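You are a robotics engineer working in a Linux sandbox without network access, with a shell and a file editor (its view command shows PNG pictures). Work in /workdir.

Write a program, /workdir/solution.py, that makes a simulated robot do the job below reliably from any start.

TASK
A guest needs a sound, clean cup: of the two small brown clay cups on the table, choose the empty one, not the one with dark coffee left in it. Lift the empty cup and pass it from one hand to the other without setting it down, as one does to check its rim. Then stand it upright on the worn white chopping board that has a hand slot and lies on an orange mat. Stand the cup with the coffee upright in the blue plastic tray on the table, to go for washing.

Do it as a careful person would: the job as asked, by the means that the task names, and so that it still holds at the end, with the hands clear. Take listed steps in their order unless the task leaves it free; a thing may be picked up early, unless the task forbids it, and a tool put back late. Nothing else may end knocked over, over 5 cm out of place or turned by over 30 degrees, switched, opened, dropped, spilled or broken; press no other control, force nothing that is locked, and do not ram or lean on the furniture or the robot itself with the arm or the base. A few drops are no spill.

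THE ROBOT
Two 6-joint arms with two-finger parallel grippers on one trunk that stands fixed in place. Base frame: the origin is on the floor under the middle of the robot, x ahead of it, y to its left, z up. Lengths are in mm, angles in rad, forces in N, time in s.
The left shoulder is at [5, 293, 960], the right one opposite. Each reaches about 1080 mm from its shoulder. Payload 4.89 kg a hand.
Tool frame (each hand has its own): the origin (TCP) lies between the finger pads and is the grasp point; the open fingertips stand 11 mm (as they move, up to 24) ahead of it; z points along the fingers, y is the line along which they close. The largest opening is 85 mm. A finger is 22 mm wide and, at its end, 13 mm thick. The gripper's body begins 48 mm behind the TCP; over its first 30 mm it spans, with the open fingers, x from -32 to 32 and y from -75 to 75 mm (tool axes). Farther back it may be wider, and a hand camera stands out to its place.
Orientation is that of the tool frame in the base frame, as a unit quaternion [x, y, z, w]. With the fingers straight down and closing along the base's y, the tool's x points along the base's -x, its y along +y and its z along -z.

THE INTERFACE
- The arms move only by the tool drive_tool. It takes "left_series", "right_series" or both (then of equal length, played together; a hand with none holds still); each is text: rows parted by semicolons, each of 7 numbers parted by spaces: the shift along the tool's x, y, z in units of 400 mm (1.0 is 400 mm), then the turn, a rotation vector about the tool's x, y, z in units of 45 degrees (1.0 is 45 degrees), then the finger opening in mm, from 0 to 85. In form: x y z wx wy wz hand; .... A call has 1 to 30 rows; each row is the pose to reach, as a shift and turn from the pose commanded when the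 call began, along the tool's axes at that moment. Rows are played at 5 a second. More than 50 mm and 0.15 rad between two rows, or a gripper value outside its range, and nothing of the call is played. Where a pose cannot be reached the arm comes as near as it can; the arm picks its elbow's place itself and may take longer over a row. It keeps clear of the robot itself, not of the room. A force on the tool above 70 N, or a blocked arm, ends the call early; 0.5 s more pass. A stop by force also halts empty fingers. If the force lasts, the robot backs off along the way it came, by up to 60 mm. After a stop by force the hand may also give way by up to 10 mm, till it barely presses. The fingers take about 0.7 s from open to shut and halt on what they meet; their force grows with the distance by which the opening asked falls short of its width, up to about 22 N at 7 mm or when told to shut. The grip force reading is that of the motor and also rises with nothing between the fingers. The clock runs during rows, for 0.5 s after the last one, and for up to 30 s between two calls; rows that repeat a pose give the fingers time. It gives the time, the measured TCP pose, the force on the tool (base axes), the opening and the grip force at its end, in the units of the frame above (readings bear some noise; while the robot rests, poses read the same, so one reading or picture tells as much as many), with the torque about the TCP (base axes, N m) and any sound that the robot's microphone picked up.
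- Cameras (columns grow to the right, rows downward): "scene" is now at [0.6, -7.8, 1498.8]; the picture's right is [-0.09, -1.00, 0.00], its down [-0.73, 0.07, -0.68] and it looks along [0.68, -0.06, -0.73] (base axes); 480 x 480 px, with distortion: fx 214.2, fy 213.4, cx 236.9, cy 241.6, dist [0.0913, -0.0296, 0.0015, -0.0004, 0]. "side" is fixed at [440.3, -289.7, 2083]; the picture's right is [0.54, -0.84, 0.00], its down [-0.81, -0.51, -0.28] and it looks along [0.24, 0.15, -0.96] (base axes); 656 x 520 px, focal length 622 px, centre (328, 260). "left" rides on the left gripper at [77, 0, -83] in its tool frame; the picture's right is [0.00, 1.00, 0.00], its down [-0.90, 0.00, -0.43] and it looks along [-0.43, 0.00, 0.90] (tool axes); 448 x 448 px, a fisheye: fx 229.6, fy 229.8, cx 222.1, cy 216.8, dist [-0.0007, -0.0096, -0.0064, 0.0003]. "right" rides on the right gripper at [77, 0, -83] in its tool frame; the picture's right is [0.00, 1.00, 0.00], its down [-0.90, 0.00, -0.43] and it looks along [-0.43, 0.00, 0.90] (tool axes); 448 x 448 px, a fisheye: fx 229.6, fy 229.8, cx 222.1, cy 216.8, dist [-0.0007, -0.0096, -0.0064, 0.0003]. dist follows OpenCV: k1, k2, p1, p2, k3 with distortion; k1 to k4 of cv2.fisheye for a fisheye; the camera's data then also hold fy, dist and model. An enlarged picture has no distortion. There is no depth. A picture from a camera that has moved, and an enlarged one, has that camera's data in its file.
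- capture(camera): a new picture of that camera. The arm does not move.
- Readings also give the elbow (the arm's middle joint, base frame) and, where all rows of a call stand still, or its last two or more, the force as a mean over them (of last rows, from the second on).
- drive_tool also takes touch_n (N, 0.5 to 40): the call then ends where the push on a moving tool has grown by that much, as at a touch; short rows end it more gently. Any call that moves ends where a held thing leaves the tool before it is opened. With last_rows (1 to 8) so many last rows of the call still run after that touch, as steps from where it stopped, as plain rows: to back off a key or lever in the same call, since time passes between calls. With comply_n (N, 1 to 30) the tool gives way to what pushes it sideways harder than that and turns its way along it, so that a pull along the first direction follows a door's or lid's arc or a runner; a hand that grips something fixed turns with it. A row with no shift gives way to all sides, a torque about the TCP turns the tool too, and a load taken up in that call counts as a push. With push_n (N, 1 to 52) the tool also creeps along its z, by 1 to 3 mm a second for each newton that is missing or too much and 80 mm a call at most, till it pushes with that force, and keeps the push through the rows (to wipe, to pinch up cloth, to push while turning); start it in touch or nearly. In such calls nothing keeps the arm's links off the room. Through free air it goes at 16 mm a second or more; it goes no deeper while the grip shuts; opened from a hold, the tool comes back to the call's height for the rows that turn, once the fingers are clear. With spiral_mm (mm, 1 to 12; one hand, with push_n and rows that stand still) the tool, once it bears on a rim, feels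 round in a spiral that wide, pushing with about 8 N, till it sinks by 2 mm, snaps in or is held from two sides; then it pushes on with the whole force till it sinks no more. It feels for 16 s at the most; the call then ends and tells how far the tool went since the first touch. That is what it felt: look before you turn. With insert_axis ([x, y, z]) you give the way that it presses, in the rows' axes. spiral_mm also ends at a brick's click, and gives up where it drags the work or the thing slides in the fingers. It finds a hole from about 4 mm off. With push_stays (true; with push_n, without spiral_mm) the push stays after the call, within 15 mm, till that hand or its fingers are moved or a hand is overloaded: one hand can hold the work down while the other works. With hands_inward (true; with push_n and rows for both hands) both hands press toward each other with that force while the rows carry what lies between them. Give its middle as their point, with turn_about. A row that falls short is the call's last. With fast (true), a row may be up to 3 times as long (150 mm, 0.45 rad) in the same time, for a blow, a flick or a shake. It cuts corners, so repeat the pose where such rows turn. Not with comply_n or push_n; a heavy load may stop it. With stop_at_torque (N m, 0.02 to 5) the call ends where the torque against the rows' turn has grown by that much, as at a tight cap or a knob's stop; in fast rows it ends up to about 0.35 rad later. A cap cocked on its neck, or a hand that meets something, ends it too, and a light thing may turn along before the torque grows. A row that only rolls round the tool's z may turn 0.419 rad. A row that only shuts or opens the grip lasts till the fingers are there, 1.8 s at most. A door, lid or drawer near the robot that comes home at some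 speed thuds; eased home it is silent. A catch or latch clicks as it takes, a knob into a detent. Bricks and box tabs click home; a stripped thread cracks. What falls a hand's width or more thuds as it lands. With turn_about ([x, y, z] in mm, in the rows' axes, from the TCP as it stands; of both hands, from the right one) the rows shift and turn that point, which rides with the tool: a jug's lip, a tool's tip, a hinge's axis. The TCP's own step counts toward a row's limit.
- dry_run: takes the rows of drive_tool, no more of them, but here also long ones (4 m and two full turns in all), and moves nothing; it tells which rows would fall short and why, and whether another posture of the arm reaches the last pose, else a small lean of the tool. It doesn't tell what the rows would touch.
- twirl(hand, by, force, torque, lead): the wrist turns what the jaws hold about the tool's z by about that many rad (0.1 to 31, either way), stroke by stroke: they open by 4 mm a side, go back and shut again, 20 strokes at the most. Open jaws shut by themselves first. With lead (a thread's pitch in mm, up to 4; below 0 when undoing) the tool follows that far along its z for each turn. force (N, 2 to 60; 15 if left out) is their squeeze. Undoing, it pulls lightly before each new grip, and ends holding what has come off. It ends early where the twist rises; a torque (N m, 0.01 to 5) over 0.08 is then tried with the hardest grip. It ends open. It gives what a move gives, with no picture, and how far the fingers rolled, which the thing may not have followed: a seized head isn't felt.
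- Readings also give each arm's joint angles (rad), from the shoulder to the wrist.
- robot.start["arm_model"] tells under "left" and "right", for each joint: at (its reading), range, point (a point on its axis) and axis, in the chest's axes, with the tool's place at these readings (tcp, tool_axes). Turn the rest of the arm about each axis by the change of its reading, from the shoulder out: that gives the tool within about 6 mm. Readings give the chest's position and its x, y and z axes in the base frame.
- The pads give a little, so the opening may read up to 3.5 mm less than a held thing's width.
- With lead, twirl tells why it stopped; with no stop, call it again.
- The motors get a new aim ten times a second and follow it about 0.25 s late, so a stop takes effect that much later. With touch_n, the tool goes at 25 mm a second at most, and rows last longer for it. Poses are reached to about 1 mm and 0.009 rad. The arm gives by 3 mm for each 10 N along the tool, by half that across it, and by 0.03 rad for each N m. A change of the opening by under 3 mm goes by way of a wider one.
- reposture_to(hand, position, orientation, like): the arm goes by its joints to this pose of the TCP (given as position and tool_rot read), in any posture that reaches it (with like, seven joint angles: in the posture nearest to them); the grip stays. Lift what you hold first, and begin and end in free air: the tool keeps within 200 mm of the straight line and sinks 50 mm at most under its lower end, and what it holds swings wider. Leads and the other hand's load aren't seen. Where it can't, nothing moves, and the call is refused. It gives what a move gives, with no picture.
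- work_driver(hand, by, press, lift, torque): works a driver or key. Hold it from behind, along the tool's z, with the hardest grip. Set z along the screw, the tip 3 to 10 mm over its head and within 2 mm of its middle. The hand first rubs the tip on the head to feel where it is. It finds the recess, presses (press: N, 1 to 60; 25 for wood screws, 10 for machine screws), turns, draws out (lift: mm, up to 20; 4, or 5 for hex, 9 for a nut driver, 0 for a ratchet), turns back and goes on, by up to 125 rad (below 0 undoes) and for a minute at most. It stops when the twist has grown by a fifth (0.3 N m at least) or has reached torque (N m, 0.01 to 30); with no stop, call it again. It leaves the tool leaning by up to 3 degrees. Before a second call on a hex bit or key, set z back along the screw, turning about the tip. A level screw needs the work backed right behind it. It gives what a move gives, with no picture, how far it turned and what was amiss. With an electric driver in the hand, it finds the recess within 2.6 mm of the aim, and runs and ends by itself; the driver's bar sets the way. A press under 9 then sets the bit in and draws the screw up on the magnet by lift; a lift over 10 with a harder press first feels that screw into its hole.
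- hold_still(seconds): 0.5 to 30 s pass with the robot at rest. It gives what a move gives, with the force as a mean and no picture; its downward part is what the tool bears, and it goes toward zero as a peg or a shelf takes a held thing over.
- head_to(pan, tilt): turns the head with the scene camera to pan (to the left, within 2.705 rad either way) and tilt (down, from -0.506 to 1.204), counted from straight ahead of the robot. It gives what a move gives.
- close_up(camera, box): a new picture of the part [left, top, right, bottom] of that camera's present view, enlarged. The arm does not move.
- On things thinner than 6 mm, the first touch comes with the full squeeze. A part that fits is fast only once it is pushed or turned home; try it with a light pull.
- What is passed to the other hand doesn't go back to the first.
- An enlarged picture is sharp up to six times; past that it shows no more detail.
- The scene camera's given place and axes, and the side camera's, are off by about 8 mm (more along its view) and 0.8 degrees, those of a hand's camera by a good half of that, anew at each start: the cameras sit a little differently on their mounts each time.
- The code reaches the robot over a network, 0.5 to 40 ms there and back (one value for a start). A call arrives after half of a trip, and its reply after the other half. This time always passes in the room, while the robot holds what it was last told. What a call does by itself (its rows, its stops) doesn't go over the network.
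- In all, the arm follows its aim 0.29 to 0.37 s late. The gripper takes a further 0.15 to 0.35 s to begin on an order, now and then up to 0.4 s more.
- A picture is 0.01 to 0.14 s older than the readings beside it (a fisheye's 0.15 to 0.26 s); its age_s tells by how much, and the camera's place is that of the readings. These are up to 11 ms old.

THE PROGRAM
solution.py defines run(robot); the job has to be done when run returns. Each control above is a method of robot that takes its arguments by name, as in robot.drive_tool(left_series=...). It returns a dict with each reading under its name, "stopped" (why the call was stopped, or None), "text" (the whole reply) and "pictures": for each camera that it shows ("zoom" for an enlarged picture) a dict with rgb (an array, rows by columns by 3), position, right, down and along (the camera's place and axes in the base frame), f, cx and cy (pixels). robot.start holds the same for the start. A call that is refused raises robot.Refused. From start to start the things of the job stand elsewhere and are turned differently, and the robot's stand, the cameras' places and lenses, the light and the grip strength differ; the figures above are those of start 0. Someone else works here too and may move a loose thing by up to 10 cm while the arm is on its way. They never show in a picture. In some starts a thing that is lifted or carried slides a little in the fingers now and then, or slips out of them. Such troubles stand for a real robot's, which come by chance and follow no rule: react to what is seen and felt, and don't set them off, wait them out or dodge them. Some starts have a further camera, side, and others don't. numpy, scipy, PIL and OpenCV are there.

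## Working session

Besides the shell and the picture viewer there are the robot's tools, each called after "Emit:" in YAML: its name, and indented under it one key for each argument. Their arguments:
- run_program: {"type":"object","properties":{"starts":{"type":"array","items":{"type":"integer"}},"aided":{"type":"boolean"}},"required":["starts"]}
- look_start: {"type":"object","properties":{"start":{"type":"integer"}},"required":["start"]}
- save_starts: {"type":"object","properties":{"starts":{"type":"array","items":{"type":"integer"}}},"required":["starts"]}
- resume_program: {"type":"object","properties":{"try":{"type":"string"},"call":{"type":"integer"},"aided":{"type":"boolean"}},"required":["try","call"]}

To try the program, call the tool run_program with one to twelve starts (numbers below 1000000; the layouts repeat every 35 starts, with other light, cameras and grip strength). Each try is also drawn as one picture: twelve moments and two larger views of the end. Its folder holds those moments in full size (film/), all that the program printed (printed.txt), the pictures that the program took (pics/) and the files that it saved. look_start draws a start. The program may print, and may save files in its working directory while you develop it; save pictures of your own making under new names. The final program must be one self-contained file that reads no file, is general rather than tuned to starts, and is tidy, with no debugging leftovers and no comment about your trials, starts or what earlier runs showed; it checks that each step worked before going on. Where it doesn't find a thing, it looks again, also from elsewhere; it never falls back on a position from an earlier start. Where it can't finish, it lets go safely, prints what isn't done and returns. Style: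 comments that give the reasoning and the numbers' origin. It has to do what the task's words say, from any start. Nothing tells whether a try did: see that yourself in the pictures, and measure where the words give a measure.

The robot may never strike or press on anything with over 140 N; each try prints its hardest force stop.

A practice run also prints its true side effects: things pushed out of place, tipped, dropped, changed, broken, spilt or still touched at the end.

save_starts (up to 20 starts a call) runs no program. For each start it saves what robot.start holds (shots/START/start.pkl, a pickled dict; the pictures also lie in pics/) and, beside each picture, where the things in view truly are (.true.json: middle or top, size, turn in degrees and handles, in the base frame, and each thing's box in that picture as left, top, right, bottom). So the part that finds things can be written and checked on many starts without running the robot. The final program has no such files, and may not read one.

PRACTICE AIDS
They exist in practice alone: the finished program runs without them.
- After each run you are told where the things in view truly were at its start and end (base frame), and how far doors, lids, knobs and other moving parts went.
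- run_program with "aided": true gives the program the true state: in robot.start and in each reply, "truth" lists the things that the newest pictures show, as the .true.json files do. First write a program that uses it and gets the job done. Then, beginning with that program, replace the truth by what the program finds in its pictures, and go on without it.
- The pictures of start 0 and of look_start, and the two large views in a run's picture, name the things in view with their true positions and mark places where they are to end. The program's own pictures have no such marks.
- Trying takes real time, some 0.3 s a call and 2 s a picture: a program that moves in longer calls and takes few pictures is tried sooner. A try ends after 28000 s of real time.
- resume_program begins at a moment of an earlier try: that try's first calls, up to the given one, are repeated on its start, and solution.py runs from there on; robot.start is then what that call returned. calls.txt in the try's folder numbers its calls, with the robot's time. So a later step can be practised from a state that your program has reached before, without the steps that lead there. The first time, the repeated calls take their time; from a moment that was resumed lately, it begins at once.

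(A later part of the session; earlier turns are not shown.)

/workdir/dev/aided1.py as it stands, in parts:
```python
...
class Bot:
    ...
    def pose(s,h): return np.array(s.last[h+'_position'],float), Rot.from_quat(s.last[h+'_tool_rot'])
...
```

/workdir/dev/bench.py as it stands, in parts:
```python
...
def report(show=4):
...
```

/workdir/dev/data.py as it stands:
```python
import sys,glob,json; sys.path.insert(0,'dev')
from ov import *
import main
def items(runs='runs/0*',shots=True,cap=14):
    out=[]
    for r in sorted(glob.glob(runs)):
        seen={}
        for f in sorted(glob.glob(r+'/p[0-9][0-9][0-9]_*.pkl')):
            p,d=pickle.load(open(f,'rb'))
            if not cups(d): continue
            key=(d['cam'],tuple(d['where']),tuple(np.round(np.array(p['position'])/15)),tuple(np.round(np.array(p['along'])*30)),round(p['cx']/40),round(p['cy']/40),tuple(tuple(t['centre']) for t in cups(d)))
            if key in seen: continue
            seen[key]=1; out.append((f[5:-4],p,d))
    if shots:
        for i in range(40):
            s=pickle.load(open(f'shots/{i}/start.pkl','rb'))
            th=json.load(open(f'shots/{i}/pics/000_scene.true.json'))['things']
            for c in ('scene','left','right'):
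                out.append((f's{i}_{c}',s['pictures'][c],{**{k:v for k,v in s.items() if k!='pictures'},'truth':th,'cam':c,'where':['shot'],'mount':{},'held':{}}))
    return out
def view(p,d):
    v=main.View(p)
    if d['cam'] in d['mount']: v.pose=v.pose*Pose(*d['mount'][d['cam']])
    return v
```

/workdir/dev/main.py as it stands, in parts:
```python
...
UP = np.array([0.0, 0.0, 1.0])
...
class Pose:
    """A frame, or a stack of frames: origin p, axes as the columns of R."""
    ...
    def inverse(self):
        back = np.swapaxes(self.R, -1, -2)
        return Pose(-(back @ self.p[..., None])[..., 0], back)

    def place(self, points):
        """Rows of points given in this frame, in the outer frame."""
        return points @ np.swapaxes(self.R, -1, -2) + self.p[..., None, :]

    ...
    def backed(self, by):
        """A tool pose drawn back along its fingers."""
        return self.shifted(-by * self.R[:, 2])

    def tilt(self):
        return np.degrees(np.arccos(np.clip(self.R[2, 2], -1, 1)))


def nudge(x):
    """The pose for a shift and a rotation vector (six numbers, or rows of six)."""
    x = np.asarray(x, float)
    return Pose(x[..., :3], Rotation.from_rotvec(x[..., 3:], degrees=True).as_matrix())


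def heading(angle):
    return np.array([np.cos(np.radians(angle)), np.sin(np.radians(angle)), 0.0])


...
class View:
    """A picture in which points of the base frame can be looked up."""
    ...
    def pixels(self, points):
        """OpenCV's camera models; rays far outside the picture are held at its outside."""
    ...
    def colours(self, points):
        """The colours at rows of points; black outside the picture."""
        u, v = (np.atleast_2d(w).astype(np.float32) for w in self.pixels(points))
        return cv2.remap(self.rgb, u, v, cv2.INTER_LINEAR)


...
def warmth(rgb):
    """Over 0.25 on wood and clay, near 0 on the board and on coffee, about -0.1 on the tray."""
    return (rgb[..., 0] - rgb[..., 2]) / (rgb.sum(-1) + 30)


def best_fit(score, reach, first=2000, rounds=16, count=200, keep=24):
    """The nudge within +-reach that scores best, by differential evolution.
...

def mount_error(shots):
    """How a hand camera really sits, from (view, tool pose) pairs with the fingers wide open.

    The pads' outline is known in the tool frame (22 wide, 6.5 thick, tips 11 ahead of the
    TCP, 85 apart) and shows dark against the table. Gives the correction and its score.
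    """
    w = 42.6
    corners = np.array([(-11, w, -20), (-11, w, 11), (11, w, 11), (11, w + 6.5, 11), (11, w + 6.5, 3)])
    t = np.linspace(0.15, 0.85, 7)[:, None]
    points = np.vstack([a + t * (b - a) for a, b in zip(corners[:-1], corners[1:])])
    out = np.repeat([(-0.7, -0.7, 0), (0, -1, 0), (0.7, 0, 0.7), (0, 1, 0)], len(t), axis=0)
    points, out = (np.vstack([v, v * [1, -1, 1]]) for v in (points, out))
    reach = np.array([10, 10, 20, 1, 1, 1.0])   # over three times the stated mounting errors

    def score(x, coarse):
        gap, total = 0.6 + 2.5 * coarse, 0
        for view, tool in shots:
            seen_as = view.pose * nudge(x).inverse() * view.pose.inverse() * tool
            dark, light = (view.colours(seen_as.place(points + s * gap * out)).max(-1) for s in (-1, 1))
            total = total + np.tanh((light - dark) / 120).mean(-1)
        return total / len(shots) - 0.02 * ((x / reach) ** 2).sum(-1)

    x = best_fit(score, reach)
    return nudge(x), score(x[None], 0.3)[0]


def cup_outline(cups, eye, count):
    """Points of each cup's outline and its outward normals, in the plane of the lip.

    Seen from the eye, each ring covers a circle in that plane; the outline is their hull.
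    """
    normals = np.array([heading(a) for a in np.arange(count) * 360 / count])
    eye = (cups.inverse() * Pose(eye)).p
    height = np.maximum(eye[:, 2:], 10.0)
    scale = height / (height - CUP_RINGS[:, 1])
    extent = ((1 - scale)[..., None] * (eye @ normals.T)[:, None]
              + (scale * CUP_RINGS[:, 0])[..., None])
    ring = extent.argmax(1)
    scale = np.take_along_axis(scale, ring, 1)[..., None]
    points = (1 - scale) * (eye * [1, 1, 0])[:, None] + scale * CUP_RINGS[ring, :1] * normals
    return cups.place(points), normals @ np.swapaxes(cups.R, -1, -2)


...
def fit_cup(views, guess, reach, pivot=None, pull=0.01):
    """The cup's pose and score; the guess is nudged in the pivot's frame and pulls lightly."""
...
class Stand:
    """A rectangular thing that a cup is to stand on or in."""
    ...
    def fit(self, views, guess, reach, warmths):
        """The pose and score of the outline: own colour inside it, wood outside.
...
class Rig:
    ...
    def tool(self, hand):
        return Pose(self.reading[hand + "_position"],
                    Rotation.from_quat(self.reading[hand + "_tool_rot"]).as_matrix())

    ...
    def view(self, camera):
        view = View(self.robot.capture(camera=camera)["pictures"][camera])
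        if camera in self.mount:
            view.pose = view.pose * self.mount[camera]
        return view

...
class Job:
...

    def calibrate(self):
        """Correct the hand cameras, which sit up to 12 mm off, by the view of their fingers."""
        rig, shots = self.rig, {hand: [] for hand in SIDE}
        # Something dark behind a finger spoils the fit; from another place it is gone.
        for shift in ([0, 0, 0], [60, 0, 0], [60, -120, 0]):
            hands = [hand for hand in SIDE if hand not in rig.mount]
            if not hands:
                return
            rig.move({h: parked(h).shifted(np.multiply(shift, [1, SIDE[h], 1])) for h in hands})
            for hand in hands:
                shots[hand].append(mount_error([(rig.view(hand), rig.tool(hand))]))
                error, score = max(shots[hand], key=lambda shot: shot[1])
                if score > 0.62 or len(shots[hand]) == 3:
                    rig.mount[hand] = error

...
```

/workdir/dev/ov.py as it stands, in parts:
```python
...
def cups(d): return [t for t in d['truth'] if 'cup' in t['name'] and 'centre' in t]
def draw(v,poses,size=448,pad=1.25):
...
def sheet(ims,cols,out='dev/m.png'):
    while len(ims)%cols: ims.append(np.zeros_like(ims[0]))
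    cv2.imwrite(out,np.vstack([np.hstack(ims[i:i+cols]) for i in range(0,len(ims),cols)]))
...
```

Emit:
resume_program:
  try: "runs/009_start11"
  call: 67
  aided: true

```text
start 11: the program ran to its end; ended at 101 s after 3 calls; force stops 0; side effects: spilled 4 ml or g; something was spilt; picture: runs/011_start11/film.png
truly, at the start (base frame, mm): clay salsa cup middle [712.0, -26.0, 926.0], turned 4.0 degrees; worn chopping board top [724.0, 373.0, 911.0], turned -93.0 degrees; clay salsa cup middle [751.0, -149.0, 926.0], turned 173.0 degrees; plastic tray middle [700.0, -410.0, 914.0], turned -90.0 degrees; worn chopping board middle [724.0, 373.0, 906.0], turned -93.0 degrees; third table drawer middle [734.0, 60.0, 782.0], slid to 0.0 (shut 0.0, open 330.0); non-slip mat middle [758.0, 488.0, 901.0], turned -85.0 degrees
truly, at the end (base frame, mm): clay salsa cup middle [730.0, 377.0, 937.0], turned 33.0 degrees; worn chopping board top [724.0, 373.0, 911.0], turned -93.0 degrees; clay salsa cup middle [708.0, -214.0, 926.0], turned -176.0 degrees; plastic tray middle [699.0, -415.0, 914.0], turned -90.0 degrees; tortilla press middle [970.0, -371.0, 967.0], turned -90.0 degrees; non-slip mat middle [758.0, 488.0, 901.0], turned -85.0 degrees; tortilla press lever middle [970.0, -151.0, 1170.0], turned to 112.0 degrees (shut -1.0, open 112.0); masa ball middle [970.0, -47.0, 924.0]; worn chopping board middle [724.0, 373.0, 906.0], turned -93.0 degrees; fourth table drawer middle [734.0, -515.0, 782.0], slid to 0.0 (shut 0.0, open 330.0); clay side plate middle [970.0, -20.0, 913.0], turned -90.0 degrees; third table drawer middle [734.0, 60.0, 782.0], slid to 0.0 (shut 0.0, open 330.0); masa ball middle [970.0, 7.0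, 924.0]; second table drawer middle [734.0, 635.0, 782.0], slid to 0.0 (shut 0.0, open 330.0); plum tomato middle [822.0, 784.0, 929.0]
truly, parts that move: third table drawer slides from 0 (shut) to 330 (open) mm: 0 at the start, 0 to 0 on the way, 0 at the end; tortilla press lever turns from -1 (shut) to 112 (open) degrees: 112 at the start, 112 to 112 on the way, 112 at the end; second table drawer slides from 0 (shut) to 330 (open) mm: 0 at the start, 0 to 0 on the way, 0 at the end; fourth table drawer slides from 0 (shut) to 330 (open) mm: 0 at the start, 0 to 0 on the way, 0 at the end
97.6 [702.8, -146.3, 1005.0] 7.1 33.7 [-0.5, -0.1, -3.2] [([752.0, -146.0, 980.0], 1), ([700.0, -410.0, 914.0], 0)] None
98.6 [696.4, -179.5, 1005.3] 7.1 33.8 [-0.5, 0.4, -2.3] [([745.0, -180.0, 981.0], 1), ([700.0, -410.0, 914.0], 0)] None
99.6 [691.9, -211.0, 1006.9] 14.0 1.7 [0.2, 2.3, 0.4] [([724.0, -212.0, 937.0], 33), ([700.0, -410.0, 914.0], 0)] None
100.7 [688.6, -232.9, 1003.4] 0.0 25.1 [-0.5, 0.6, 0.2] [([708.0, -214.0, 926.0], 0), ([699.0, -415.0, 914.0], 0)] stopped in row 2 (right hand): the held thing left the tool; the commanded pose is now the measured one
```

```bash
cd /workdir && cat > dev/exp.py <<'EOF'
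import sys; sys.path.insert(0,'dev')
import main, numpy as np, cv2
from main import Pose, heading, UP
P=dict(k=0.02,dh=0.1,gen=1.0,h0=0.3,hs=0.06,tan=1,R=49.0,bead=3.2,fin=0.3,lit=35,dy=0)
def hue(rgb):
    r,g,b=np.moveaxis(rgb,-1,0); k=P['k']*(r+g+b)+1
    return (g-b+0.6*k)/(np.maximum(r-b,0)+k)
def clay(rgb): return np.clip((P['hs']+0.05-np.abs(hue(rgb)-P['h0']))/0.05,0,1)*np.clip((main.warmth(rgb)-0.08)/0.06,0,1)
def unit(v): return v/np.linalg.norm(v,axis=-1,keepdims=True)
def circle(n): return np.array([heading(a) for a in np.arange(n)*360/n])
def outline(cups,eye,count):
    out=circle(count); ring=cups.place(P['R']*out); ray=unit(ring-eye)
    across=unit(np.cross(ray,np.cross(UP,out)@np.swapaxes(cups.R,-1,-2)))
    return ring+P['bead']*across,across,np.cross(ray,across)
def cup_score(view,cups,gap,count=48):
    pts,nor,t=outline(cups,view.pose.p,count)
    i,o,a,b=(view.colours(pts+gap*s) for s in (-nor,nor,t,-t))
    lit=np.clip((o.max(-1)-P['lit'])/30,0,1); step=np.abs(i-o).sum(-1)
    e=np.hypot((np.clip(hue(o),0,1)-hue(i))/P['dh'],P['gen']*step/(i+o+10).sum(-1)/0.2)
    e=e*np.clip(1-P['tan']*np.abs(a-b).sum(-1)/(step+10),0,1)
    return (clay(i)*lit*np.tanh(e)).mean(-1)
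def dark(rgb): return rgb[...,0]-rgb[...,2]<0.06*rgb.sum(-1)+10
def coffee_share(view,cup):
    spots=np.array([r*main.heading(a) for r in (8,16,24,30) for a in range(0,360,15)]); spots-=main.COFFEE_DEPTH*main.UP
    eye=(cup.inverse()*Pose(view.pose.p)).p
    at=spots+(eye-spots)*main.COFFEE_DEPTH/(main.COFFEE_DEPTH+eye[2]); spots=spots[np.linalg.norm(at,axis=1)<38]
    if not len(spots): return 0.
    return float(np.mean(dark(view.colours(cup.place(spots)))))
main.cup_score=cup_score; main.coffee_share=coffee_share
import ov; ov.cup_outline=lambda c,e,n: outline(c,e,n)[:2]
if __name__=='__main__':
    import bench
    for a in sys.argv[1:]:
        P.update(eval('dict(%s)'%a)); print('==',a); bench.report(3)
EOF
python3 dev/exp.py tan=1 tan=1.5,lit=20 2>&1 | sed 's/np.float[0-9]*//g; s/array//g; s/009_start//g'
```

```text
== tan=1
scene 160 true q [0.52 0.58 0.75] false q [0.4  0.53 0.55] err [-0.15  0.01] [16.02  8.25] miss [] coffee gap 0.46511627906976744 0.5
    low [('s34_scene', (0.52)), ('s5_scene', (0.54)), ('s10_scene', (0.55))] 
    high [('7/p068_scene', (0.55), ([938., -40.])), ('s5_scene', (0.55), ([975.,  17.])), ('12/p006_scene', (0.54), ([ 898., -101.]))]
zoom 90 true q [0.63 0.71 0.82] false q [0.26 0.48 0.5 ] err [-2.51 -2.32] [15.41  6.46] miss [] coffee gap 0.11764705882352941 0.9574468085106383
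    low [('7/p070_zoom', (0.63)), ('7/p245_zoom', (0.65)), ('7/p064_zoom', (0.67))] 
    high [('7/p011_zoom', (0.5), ([920.,  -9.])), ('7/p016_zoom', (0.5), ([928., -11.])), ('10/p071_zoom', (0.5), ([941., -47.]))]
hand 83 true q [0.59 0.63 0.77] false q [0.24 0.47 0.51] err [-2.98  0.17] [1.47 1.54] miss [] coffee gap 0.056338028169014086 1.0
    low [('11/p062_right', (0.59)), ('11/p020_right', (0.61)), ('7/p183_right', (0.62))] 
    high [('008_start1/p081_right', (0.51), ([883., -36.])), ('11/p062_right', (0.49), ([909., -45.])), ('008_start1/p079_right', (0.49), ([894., -46.]))]
== tan=1.5,lit=20
scene 160 true q [0.53 0.58 0.72] false q [0.36 0.48 0.52] err [-0.94  0.18] [15.85  8.21] miss [] coffee gap 0.4852941176470588 0.5227272727272727
    low [('7/p061_scene', (0.53)), ('s5_scene', (0.53)), ('s34_scene', (0.53))] 
    high [('s5_scene', (0.52), ([975.,  19.])), ('12/p225_scene', (0.5), ([ 897., -100.])), ('12/p070_scene', (0.5), ([ 897., -101.]))]
zoom 90 true q [0.64 0.66 0.79] false q [0.25 0.45 0.49] err [-2.67 -2.23] [15.47  6.5 ] miss [] coffee gap 0.1323529411764706 0.9574468085106383
    low [('7/p064_zoom', (0.64)), ('7/p055_zoom', (0.64)), ('7/p245_zoom', (0.65))] 
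    high [('10/p102_zoom', (0.49), ([926., -15.])), ('9/p382_zoom', (0.49), ([887., -16.])), ('8/p089_zoom', (0.48), ([888., -72.]))]
hand 83 true q [0.5  0.53 0.69] false q [0.31 0.42 0.44] err [-2.8   0.16] [1.53 1.59] miss [] coffee gap 0.056338028169014086 1.0
    low [('8/p040_right', (0.5)), ('11/p062_right', (0.51)), ('7/p043_right', (0.51))] 
    high [('11/p062_right', (0.44), ([910., -44.])), ('11/p016_right', (0.44), ([862., -27.])), ('008_start1/p079_right', (0.43), ([892., -47.]))]
```

```bash
cd /workdir && cat > dev/hb.py <<'EOF'
import exp; from bench import *
H=[i for i in I if i[2]['held'] and i[2]['cam'] in ('left','right')]
def one(it):
    n,p,d=it; v=view(p,d); v.pose=v.pose*nudge([0,exp.P['dy'],0,0,0,0]); h=d['cam'] if d['cam'] in d['held'] else list(d['held'])[0]
    T=tool(d,h); g=T*Pose(*d['held'][h]); t=min(cups(d),key=lambda t:np.linalg.norm(np.array(t['centre'])-g.p))
    c,q=main.fit_cup([v],g,[14,3,28,30,35,0],pivot=T.backed(-12),pull=exp.P.get('pull',0.02))
    e=c.p-23*c.R[:,2]-np.array(t['centre'])
    kind='other' if h!=d['cam'] else ('left' if h=='left' else 'right-c' if exp.coffee_share(v,c)>0.5 else 'right-e')
    return n,kind,np.array([*(e@T.R),e[2],c.tilt()-t['tilt'],q,t['tilt']]),c
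for a in sys.argv[1:]:
    exp.P.update(eval('dict(%s)'%a)); print('==',a)
    with mp.Pool(2) as P: R=P.map(one,H,4)
    np.set_printoptions(precision=1)
    for k in sorted({r[1] for r in R}):
        A=np.array([r[2] for r in R if r[1]==k]); w=max([r for r in R if r[1]==k],key=lambda r:np.linalg.norm(r[2][:3]))
        print(f'{k:8s}',len(A),'tool xyz, z, tilt: mean',A[:,:5].mean(0),'sd',A[:,:5].std(0),'q %.2f..%.2f'%(A[:,5].min(),A[:,5].max()),'worst',w[0],w[2][:5])
W=sorted(range(len(R)),key=lambda i:-np.linalg.norm(R[i][2][:3]))[:4]; ims=[]
for i in W:
    v=view(*H[i][1:]); v.pose=v.pose*nudge([0,exp.P['dy'],0,0,0,0]); ims.append(draw(v,[R[i][3]],400)); cv2.putText(ims[-1],R[i][0],(3,14),0,.45,(0,255,0),1)
sheet(ims,4)
EOF
python3 dev/hb.py dy=0 dy=2.5 dy=2.5,R=49.7  dy=2.5,R=49,lit=20
```

```text
== dy=0
left     18 tool xyz, z, tilt: mean [ 0.2  0.8  4.1 -3.9  0.9] sd [1.6 1.2 1.6 1.8 3.3] q 0.56..0.78 worst 009_start9/p058_left [-3.8  3.9  5.7 -7.3  9.7]
other    12 tool xyz, z, tilt: mean [ 4.6 -0.   2.  -3.   2.9] sd [1.2 1.  1.3 1.1 2.1] q 0.57..0.73 worst 008_start1/p026_left [ 6.  -1.3  3.6 -4.8  8.7]
right-c  24 tool xyz, z, tilt: mean [-0.8  1.6  9.3 -8.3  3.5] sd [2.9 2.  5.1 4.3 3. ] q 0.53..0.76 worst 009_start12/p107_right [ -7.2   5.1  17.8 -15.1   8.7]
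right-e  14 tool xyz, z, tilt: mean [ 0.6  1.2  6.4 -5.6  0.5] sd [1.2 1.5 2.2 1.5 1.3] q 0.51..0.64 worst 008_start1/p025_right [ 0.1  3.9  9.1 -7.9 -1.6]
== dy=2.5
left     18 tool xyz, z, tilt: mean [-1.5  0.6  2.6 -3.  -0. ] sd [0.9 1.  1.2 1.1 2.2] q 0.56..0.79 worst 009_start10/p035_left [-1.9 -0.2  5.3 -5.1  1. ]
other    12 tool xyz, z, tilt: mean [ 2.1  0.2  2.9 -3.1  2.2] sd [1.2 0.9 1.2 1.1 1.1] q 0.59..0.70 worst 008_start1/p029_left [ 3.7  1.3  3.2 -3.4  2.9]
right-c  24 tool xyz, z, tilt: mean [-2.7  1.5  7.8 -6.9  3.1] sd [2.7 1.7 4.5 3.9 3.2] q 0.52..0.74 worst 009_start12/p063_right [ -9.    3.2  13.9 -12.    6.7]
right-e  14 tool xyz, z, tilt: mean [-1.3  1.5  5.4 -4.1  0.8] sd [1.1 1.3 1.9 1.4 1.6] q 0.48..0.66 worst 009_start11/p031_right [-2.7  3.8  8.9 -6.   2.7]
== dy=2.5,R=49.7
left     18 tool xyz, z, tilt: mean [-2.2  0.7  3.2 -3.7  0.4] sd [1.2 1.1 1.4 1.4 2.5] q 0.58..0.79 worst 009_start8/p058_left [-6.2  3.   5.2 -7.2  6.8]
other    12 tool xyz, z, tilt: mean [ 2.  -0.3  3.6 -3.9  2.7] sd [1.2 1.2 0.9 0.9 1.2] q 0.57..0.71 worst 009_start10/p026_left [ 0.8 -1.8  4.9 -5.3  1. ]
right-c  24 tool xyz, z, tilt: mean [-3.9  2.   9.3 -8.1  3.5] sd [2.8 2.  5.  4.2 2.8] q 0.49..0.75 worst 009_start12/p195_right [ -8.6   4.9  16.1 -13.5   7.3]
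right-e  14 tool xyz, z, tilt: mean [-2.   1.5  5.9 -4.3  1. ] sd [0.8 0.8 1.6 1.3 1.5] q 0.50..0.65 worst 009_start9/p048_right [-2.2  2.7  9.2 -6.6  4.3]
== dy=2.5,R=49,lit=20
left     18 tool xyz, z, tilt: mean [-1.7  0.9  2.7 -3.2  0.8] sd [1.1 1.3 1.4 1.3 2.3] q 0.62..0.79 worst 009_start8/p058_left [-5.2  3.6  4.5 -6.5  5.4]
other    12 tool xyz, z, tilt: mean [ 2.1  0.2  2.9 -3.1  2.1] sd [1.  0.9 1.2 1.  1.2] q 0.59..0.71 worst 009_start10/p026_left [ 0.8 -1.7  4.4 -4.8  0.8]
right-c  24 tool xyz, z, tilt: mean [-2.3  2.1  8.9 -7.8  3.8] sd [2.5 2.  5.1 4.4 3.1] q 0.55..0.75 worst 009_start10/p083_right [ -8.7   3.8  17.8 -15.5  13. ]
right-e  14 tool xyz, z, tilt: mean [-0.6  0.5  3.9 -3.2  1.1] sd [1.  1.3 2.1 1.6 2.1] q 0.52..0.66 worst 009_start9/p045_right [ 1.2  3.5  9.1 -7.3  4.1]
```

View /workdir/dev/m.png

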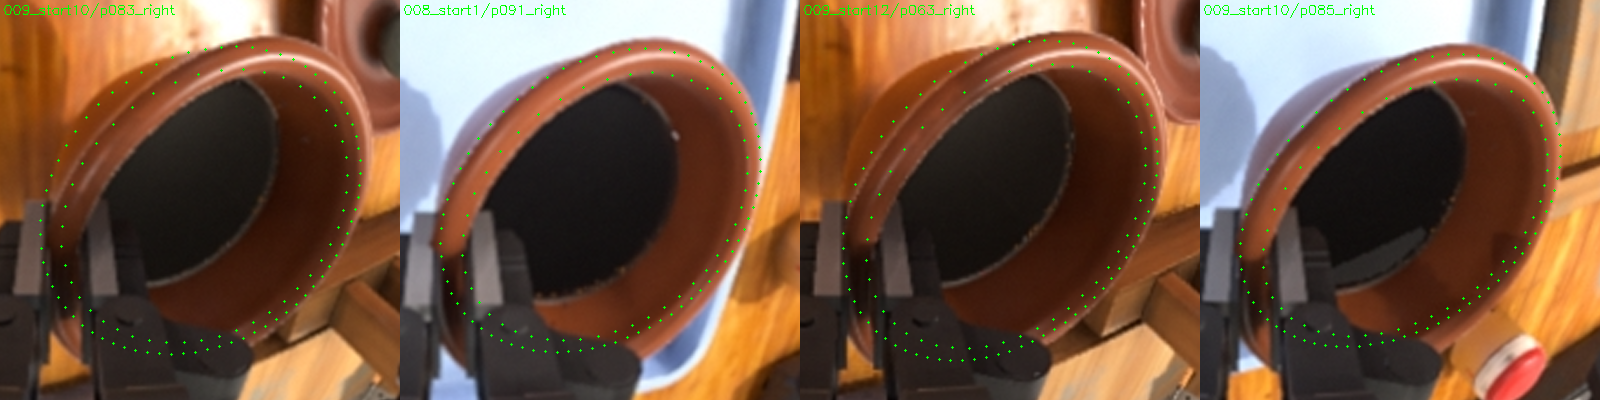

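```bash
cd /workdir && python3 - <<'EOF'
s=open('dev/exp.py').read()
s=s.replace("lit=35,dy=0)","lit=25,dy=0,sat=1,fine=1.6,mask=0,sign=0)")
s=s.replace("out=circle(count); ring","out=circle(count) if np.isscalar(count) else count; ring")
s=s.replace("return (clay(i)*lit*np.tanh(e)).mean(-1)","return (clay(i)*lit*np.tanh(e/P['sat'])).mean(-1)")
s=s.replace("main.cup_score=cup_score;","""def fit_cup(views,guess,reach,pivot=None,pull=0.01,tool=None):
    reach,pivot=np.array(reach,float),pivot or guess; local=pivot.inverse()*guess
    fine=[max(P['fine'],1.3*np.linalg.norm(v.pose.p-guess.p)/v.lens['f']) for v in views]
    out=circle(64)
    if tool is not None and P['mask']:
        q=(tool.inverse()*guess).place(49*out)
        out=out[~((q[:,0]<18)&(np.abs(q[:,1])<P['mask']))]
    def match(x,coarse):
        cups=pivot*main.nudge(x)*local
        return np.mean([cup_score(v,cups,gap+5*coarse,out) for v,gap in zip(views,fine)],axis=0)
    x=main.best_fit(lambda x,c: match(x,c)-pull*((x/(reach+1e-6))**2).sum(-1),reach,first=1500 if reach[3:].any() else 200)
    return pivot*main.nudge(x)*local,match(x[None],P['fin'])[0]
main.fit_cup=fit_cup; main.cup_score=cup_score;""")
open('dev/exp.py','w').write(s)
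s=open('dev/hb.py').read()
s=s.replace("pull=exp.P.get('pull',0.02))","pull=exp.P.get('pull',0.02),tool=T)")
open('dev/hb.py','w').write(s)
EOF
python3 dev/hb.py dy=2,mask=60 sat=2,fine=1.1 dh=0.06,gen=0.7,sat=1.5 R=48.3,pull=0.05
```

```text
== dy=2,mask=60
left     18 tool xyz, z, tilt: mean [-1.5  1.1  3.3 -3.7  1.4] sd [1.5 1.1 2.2 2.  2.3] q 0.65..1.00 worst 009_start9/p058_left [-4.9  1.1  6.9 -7.9  6.3]
other    12 tool xyz, z, tilt: mean [ 2.8 -1.9  3.8 -4.6  4.4] sd [1.5 5.9 2.5 3.7 5.8] q 0.67..0.85 worst 008_start1/p026_left [  5.7 -21.1  10.7 -16.   22. ]
right-c  24 tool xyz, z, tilt: mean [-2.7  0.3  5.7 -5.3  2.1] sd [2.9 1.9 4.9 4.1 2.9] q 0.65..0.99 worst 009_start12/p218_right [ -8.4   3.9  15.8 -13.5   8. ]
right-e  14 tool xyz, z, tilt: mean [-2.6 -0.2  3.7 -2.7 -0.3] sd [4.1 1.3 2.4 1.3 1.3] q 0.79..0.93 worst 008_start1/p021_right [-12.6   0.2   9.8  -5.   -2.3]
== sat=2,fine=1.1
left     18 tool xyz, z, tilt: mean [-1.2  0.3  3.7 -3.7  1.4] sd [1.  1.2 2.5 2.  1.8] q 0.47..0.94 worst 009_start11/p038_left [-2.4 -1.5  7.8 -7.3  3. ]
other    12 tool xyz, z, tilt: mean [ 1.4 -0.1  2.1 -2.4  1.3] sd [1.3 1.5 1.1 1.3 1.7] q 0.44..0.67 worst 009_start10/p026_left [ 2.9  0.1  4.4 -4.7  3.1]
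right-c  24 tool xyz, z, tilt: mean [-1.1 -0.5  3.2 -3.2  1.3] sd [1.9 1.2 3.3 2.8 2.1] q 0.45..0.85 worst 009_start10/p083_right [ -7.    2.4  14.6 -12.9   9.5]
right-e  14 tool xyz, z, tilt: mean [-3.9  0.2  4.3 -2.7 -0.3] sd [5.1 1.2 2.9 1.2 1.2] q 0.53..0.74 worst 008_start1/p021_right [-13.3  -0.2   8.4  -3.6  -1.2]
== dh=0.06,gen=0.7,sat=1.5
left     18 tool xyz, z, tilt: mean [-0.8  0.9  2.2 -2.6  0.6] sd [0.6 0.8 1.3 1.  1.3] q 0.70..1.00 worst 009_start10/p035_left [-2.  -0.6  5.8 -5.3  3.3]
other    12 tool xyz, z, tilt: mean [ 2.4  0.6  2.4 -2.6  2.7] sd [2.1 0.6 1.  1.1 2.3] q 0.62..0.86 worst 009_start8/p049_left [ 7.6  0.9  2.  -3.7  7.6]
right-c  24 tool xyz, z, tilt: mean [-0.7 -0.   3.5 -3.3  1.4] sd [1.5 1.4 3.  2.4 2.2] q 0.55..0.95 worst 009_start10/p083_right [ -3.7   1.3  11.2 -10.1   9.5]
right-e  14 tool xyz, z, tilt: mean [-0.6  0.4  3.6 -3.1  0.4] sd [1.  1.7 2.4 1.6 1. ] q 0.67..0.86 worst 008_start1/p025_right [-1.9  3.9  8.6 -7.1 -1.6]
== R=48.3,pull=0.05
left     18 tool xyz, z, tilt: mean [-0.   1.1  1.5 -1.7  0.4] sd [0.6 0.7 1.6 1.2 1.4] q 0.72..1.00 worst 008_start1/p035_left [-0.4 -0.2  5.8 -4.7  2.2]
other    12 tool xyz, z, tilt: mean [ 2.4  1.   1.6 -1.8  1.7] sd [1.2 0.8 1.3 1.2 2. ] q 0.64..0.87 worst 009_start12/p025_left [ 3.1  0.3  3.8 -4.2  4.2]
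right-c  24 tool xyz, z, tilt: mean [-0.1  0.   2.6 -2.5  1.1] sd [1.3 1.2 2.2 1.8 1.3] q 0.60..0.95 worst 009_start12/p129_right [-1.3  1.4  5.9 -5.1  1.6]
right-e  14 tool xyz, z, tilt: mean [ 0.4  0.1  2.6 -2.5  0.3] sd [0.5 0.9 1.4 1.1 0.9] q 0.70..0.86 worst 008_start1/p025_right [-0.4  2.1  5.5 -4.7 -1.4]
```

View /workdir/dev/m.png

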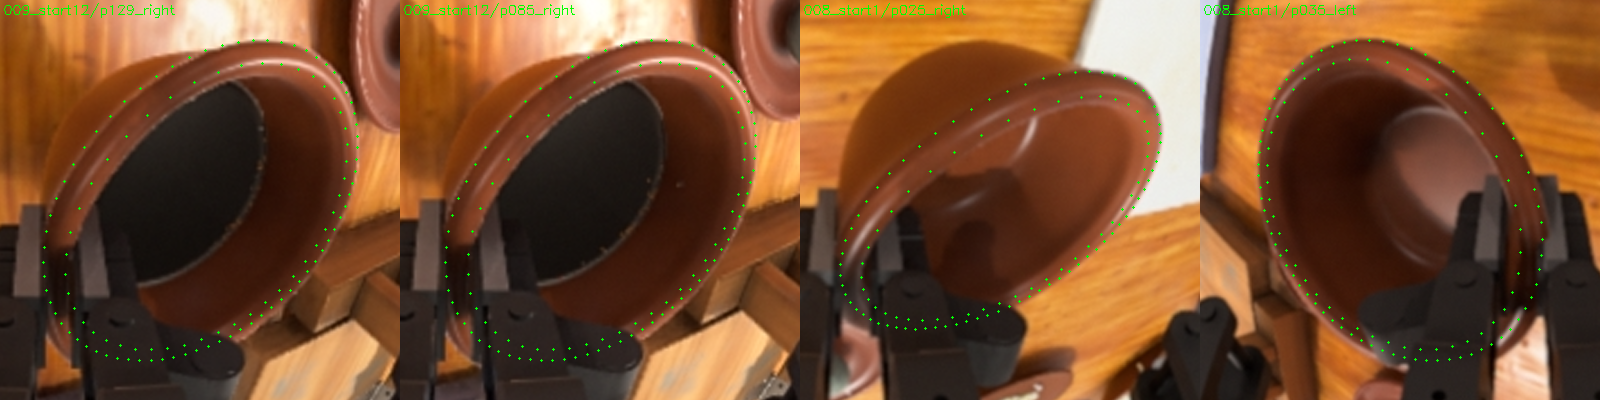

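```bash
cd /workdir && sed -i "s/P=dict(k=0.02,dh=0.1,gen=1.0,/P=dict(k=0.02,dh=0.06,gen=0.7,/; s/R=49.0,/R=48.3,/; s/sat=1,fine=1.6,mask=0/sat=1.5,fine=1.1,mask=60/" dev/exp.py && python3 dev/exp.py fin=0.3 fin=0.2,tan=1.3 2>&1 | sed 's/np.float[0-9]*//g; s/array//g; s/009_start//g'; cat > dev/t10.py <<'EOF'
from data import *
src=open('dev/main.py').read()
a=src.index('def mount_error'); b=src.index('def cup_outline')
new=src[a:b].replace("[(-11, w, -20), (-11, w, 11), (11, w, 11), (11, w + 6.5, 11), (11, w + 6.5, 3)]","[(-11, w, -20), (-11, w, 10), (10, w, 10), (10, w + 6.5, 10), (10, w + 6.5, 3)]").replace('def mount_error','def me2')
exec(new)
for n,p,d in items(shots=False):
    if d['where']==['calibrate']:
        v=View(p); s=[(v,tool(d,d['cam']))]; (e,q),(e2,q2)=mount_error(s),me2(s); print(n,e.p,'%.2f'%q,e2.p-e.p,'%.2f'%q2)
EOF
python3 dev/t10.py
```

```text
== fin=0.3
scene 160 true q [0.49 0.52 0.69] false q [0.37 0.47 0.5 ] err [-0.8   0.04] [15.49  8.28] miss [] coffee gap 0.48148148148148145 0.5147058823529411
    low [('s10_scene', (0.49)), ('s34_scene', (0.5)), ('7/p068_scene', (0.5))] 
    high [('12/p114_scene', (0.5), ([ 898., -102.])), ('9/p072_scene', (0.49), ([894., -39.])), ('12/p202_scene', (0.49), ([ 899., -106.]))]
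zoom 90 true q [0.54 0.58 0.73] false q [0.23 0.39 0.41] err [-2.43 -2.54] [15.38  6.59] miss [] coffee gap 0.14705882352941177 0.9782608695652174
    low [('7/p008_zoom', (0.54)), ('7/p064_zoom', (0.55)), ('10/p051_zoom', (0.57))] 
    high [('9/p082_zoom', (0.41), ([881., -37.])), ('9/p017_zoom', (0.41), ([881., -38.])), ('10/p102_zoom', (0.4), ([944., -46.]))]
hand 83 true q [0.51 0.6  0.74] false q [0.27 0.4  0.44] err [-3.3   0.51] [1.55 1.45] miss [] coffee gap 0.028169014084507043 1.0
    low [('7/p039_right', (0.51)), ('11/p062_right', (0.57)), ('7/p095_right', (0.59))] 
    high [('008_start1/p081_right', (0.44), ([881., -46.])), ('008_start1/p059_right', (0.41), ([879., -42.])), ('10/p057_right', (0.4), ([940., -38.]))]
== fin=0.2,tan=1.3
scene 160 true q [0.45 0.49 0.65] false q [0.31 0.45 0.47] err [-0.77  0.1 ] [15.63  8.14] miss [] coffee gap 0.4852941176470588 0.5555555555555556
    low [('s10_scene', (0.45)), ('7/p061_scene', (0.46)), ('s5_scene', (0.46))] 
    high [('12/p114_scene', (0.47), ([ 897., -101.])), ('12/p006_scene', (0.46), ([ 898., -102.])), ('s5_scene', (0.46), ([976.,  18.]))]
zoom 90 true q [0.46 0.54 0.69] false q [0.2  0.35 0.38] err [-2.29 -2.45] [15.29  6.72] miss [] coffee gap 0.11764705882352941 0.9782608695652174
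    low [('7/p102_zoom', (0.46)), ('7/p064_zoom', (0.48)), ('7/p022_zoom', (0.49))] 
    high [('9/p017_zoom', (0.38), ([879., -36.])), ('9/p024_zoom', (0.37), ([901., -41.])), ('9/p082_zoom', (0.37), ([880., -37.]))]
hand 83 true q [0.46 0.53 0.68] false q [0.27 0.37 0.4 ] err [-3.19  0.46] [1.59 1.36] miss [] coffee gap 0.04285714285714286 1.0
    low [('7/p039_right', (0.46)), ('9/p040_right', (0.47)), ('7/p095_right', (0.53))] 
    high [('008_start1/p059_right', (0.4), ([880., -42.])), ('008_start1/p081_right', (0.39), ([881., -45.])), ('12/p058_right', (0.38), ([871., -85.]))]
008_start1/p002_left [ 1.7 -3.7  4.2] 0.75 [ 0.   1.1 -0.6] 0.76
008_start1/p003_right [ 0.3 -1.2 -5.7] 0.76 [ 0.5  1.1 -0.7] 0.76
009_start10/p002_left [-0.5  1.1  2.9] 0.80 [-0.  1. -1.] 0.81
009_start10/p003_right [-0.6 -3.1 -2.2] 0.81 [ 0.2  0.8 -0.8] 0.82
009_start11/p002_left [-0.7 -2.7  7.1] 0.76 [-0.5  0.8 -0.6] 0.77
009_start11/p003_right [-0.6  0.1 -0.2] 0.84 [ 0.2  0.9 -0.5] 0.84
009_start12/p002_left [ 5.1 -0.6 -5.9] 0.75 [ 0.   0.9 -0.8] 0.75
009_start12/p003_right [-2.3 -1.1 -4.2] 0.82 [-0.4  1.3 -0.9] 0.83
009_start7/p002_left [  7.1   1.7 -13. ] 0.79 [ 0.   0.9 -0.7] 0.80
009_start7/p003_right [-1.   1.3  7.2] 0.81 [-0.2  1.  -1.6] 0.81
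009_start8/p002_left [-4.4  2.3 -0.6] 0.73 [ 0.4  0.7 -1.4] 0.75
009_start8/p003_right [ 2.6 -3.7 -1.9] 0.77 [-0.3  1.2 -0.8] 0.76
009_start9/p002_left [-0.   3.  -2.3] 0.79 [ 0.1  1.  -0.9] 0.80
009_start9/p003_right [ 0.1  2.6 -3.1] 0.81 [-0.2  0.6 -0.5] 0.82
```

```bash
cd /workdir && cat > dev/t11.py <<'EOF'
from data import *
ims=[]
for n,p,d in items(shots=False):
    if d['where']==['calibrate']:
        v=View(p); v.pose=v.pose*mount_error([(v,tool(d,d['cam']))])[0]*nudge([0,1,-.8,0,0,0])
        st=Stand('board',(450,270),10,11,None) if d['cam']=='left' else Stand('tray',(310,290),28,4,None)
        t=[t for t in d['truth'] if st.name in t['name'] and 'centre' in t][0]
        T=Pose([*t['centre'][:2],st.edge_z],nudge([0,0,0,0,0,t['yaw']]).R)
        P,q=st.fit([v],T*nudge([30,-20,0,0,0,4]),[130,130,0,0,0,40],(-1,0.15)); e=T.inverse()*P
        print(n,t['centre'],(P.p-T.p)[:2],'yaw %.1f q%.2f'%(np.degrees(np.arctan2(e.R[1,0],e.R[0,0])),q))
        im=v.rgb[...,::-1].astype(np.uint8).copy(); s=np.linspace(-1,1,20)
        for a,b in zip(*v.pixels(P.place(np.array([(x,y,0) for x in(-1,1) for y in s]+[(y,x,0) for x in(-1,1) for y in s])*[*st.half,0]))): cv2.circle(im,(int(a),int(b)),2,(0,255,0),-1)
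        ims.append(cv2.resize(im,(300,300),interpolation=cv2.INTER_AREA))
sheet(ims[6:12],6)
EOF
python3 dev/t11.py
```

```text
008_start1/p002_left [674.0, 373.0, 906.0] [-3.8  1.4] yaw 1.5 q0.97
008_start1/p003_right [621.0, -563.0, 914.0] [ 5.3 -0.6] yaw -0.5 q0.77
009_start10/p002_left [724.0, 373.0, 906.0] [-0.1 -5. ] yaw 0.9 q0.94
009_start10/p003_right [700.0, -410.0, 914.0] [-5.   5.8] yaw 1.1 q0.77
009_start11/p002_left [724.0, 373.0, 906.0] [ 2.3 -4.5] yaw -0.0 q0.93
009_start11/p003_right [700.0, -410.0, 914.0] [-3.9 -0.7] yaw -0.2 q0.81
009_start12/p002_left [674.0, 323.0, 906.0] [3.9 0.5] yaw -0.2 q0.96
009_start12/p003_right [650.0, -460.0, 914.0] [-0.5  0.2] yaw -0.4 q0.81
009_start7/p002_left [724.0, 373.0, 906.0] [-2.6  4. ] yaw -0.1 q0.91
009_start7/p003_right [685.0, -361.0, 914.0] [-1.8  3.4] yaw 0.3 q0.62
009_start8/p002_left [674.0, 323.0, 906.0] [-6.9  0.7] yaw 1.0 q0.93
009_start8/p003_right [635.0, -585.0, 914.0] [0.3 1.8] yaw 0.3 q0.74
009_start9/p002_left [724.0, 373.0, 906.0] [-2.4 -1.5] yaw -0.5 q0.94
009_start9/p003_right [660.0, -401.0, 914.0] [ 8.9 -3.1] yaw -0.8 q0.73
```

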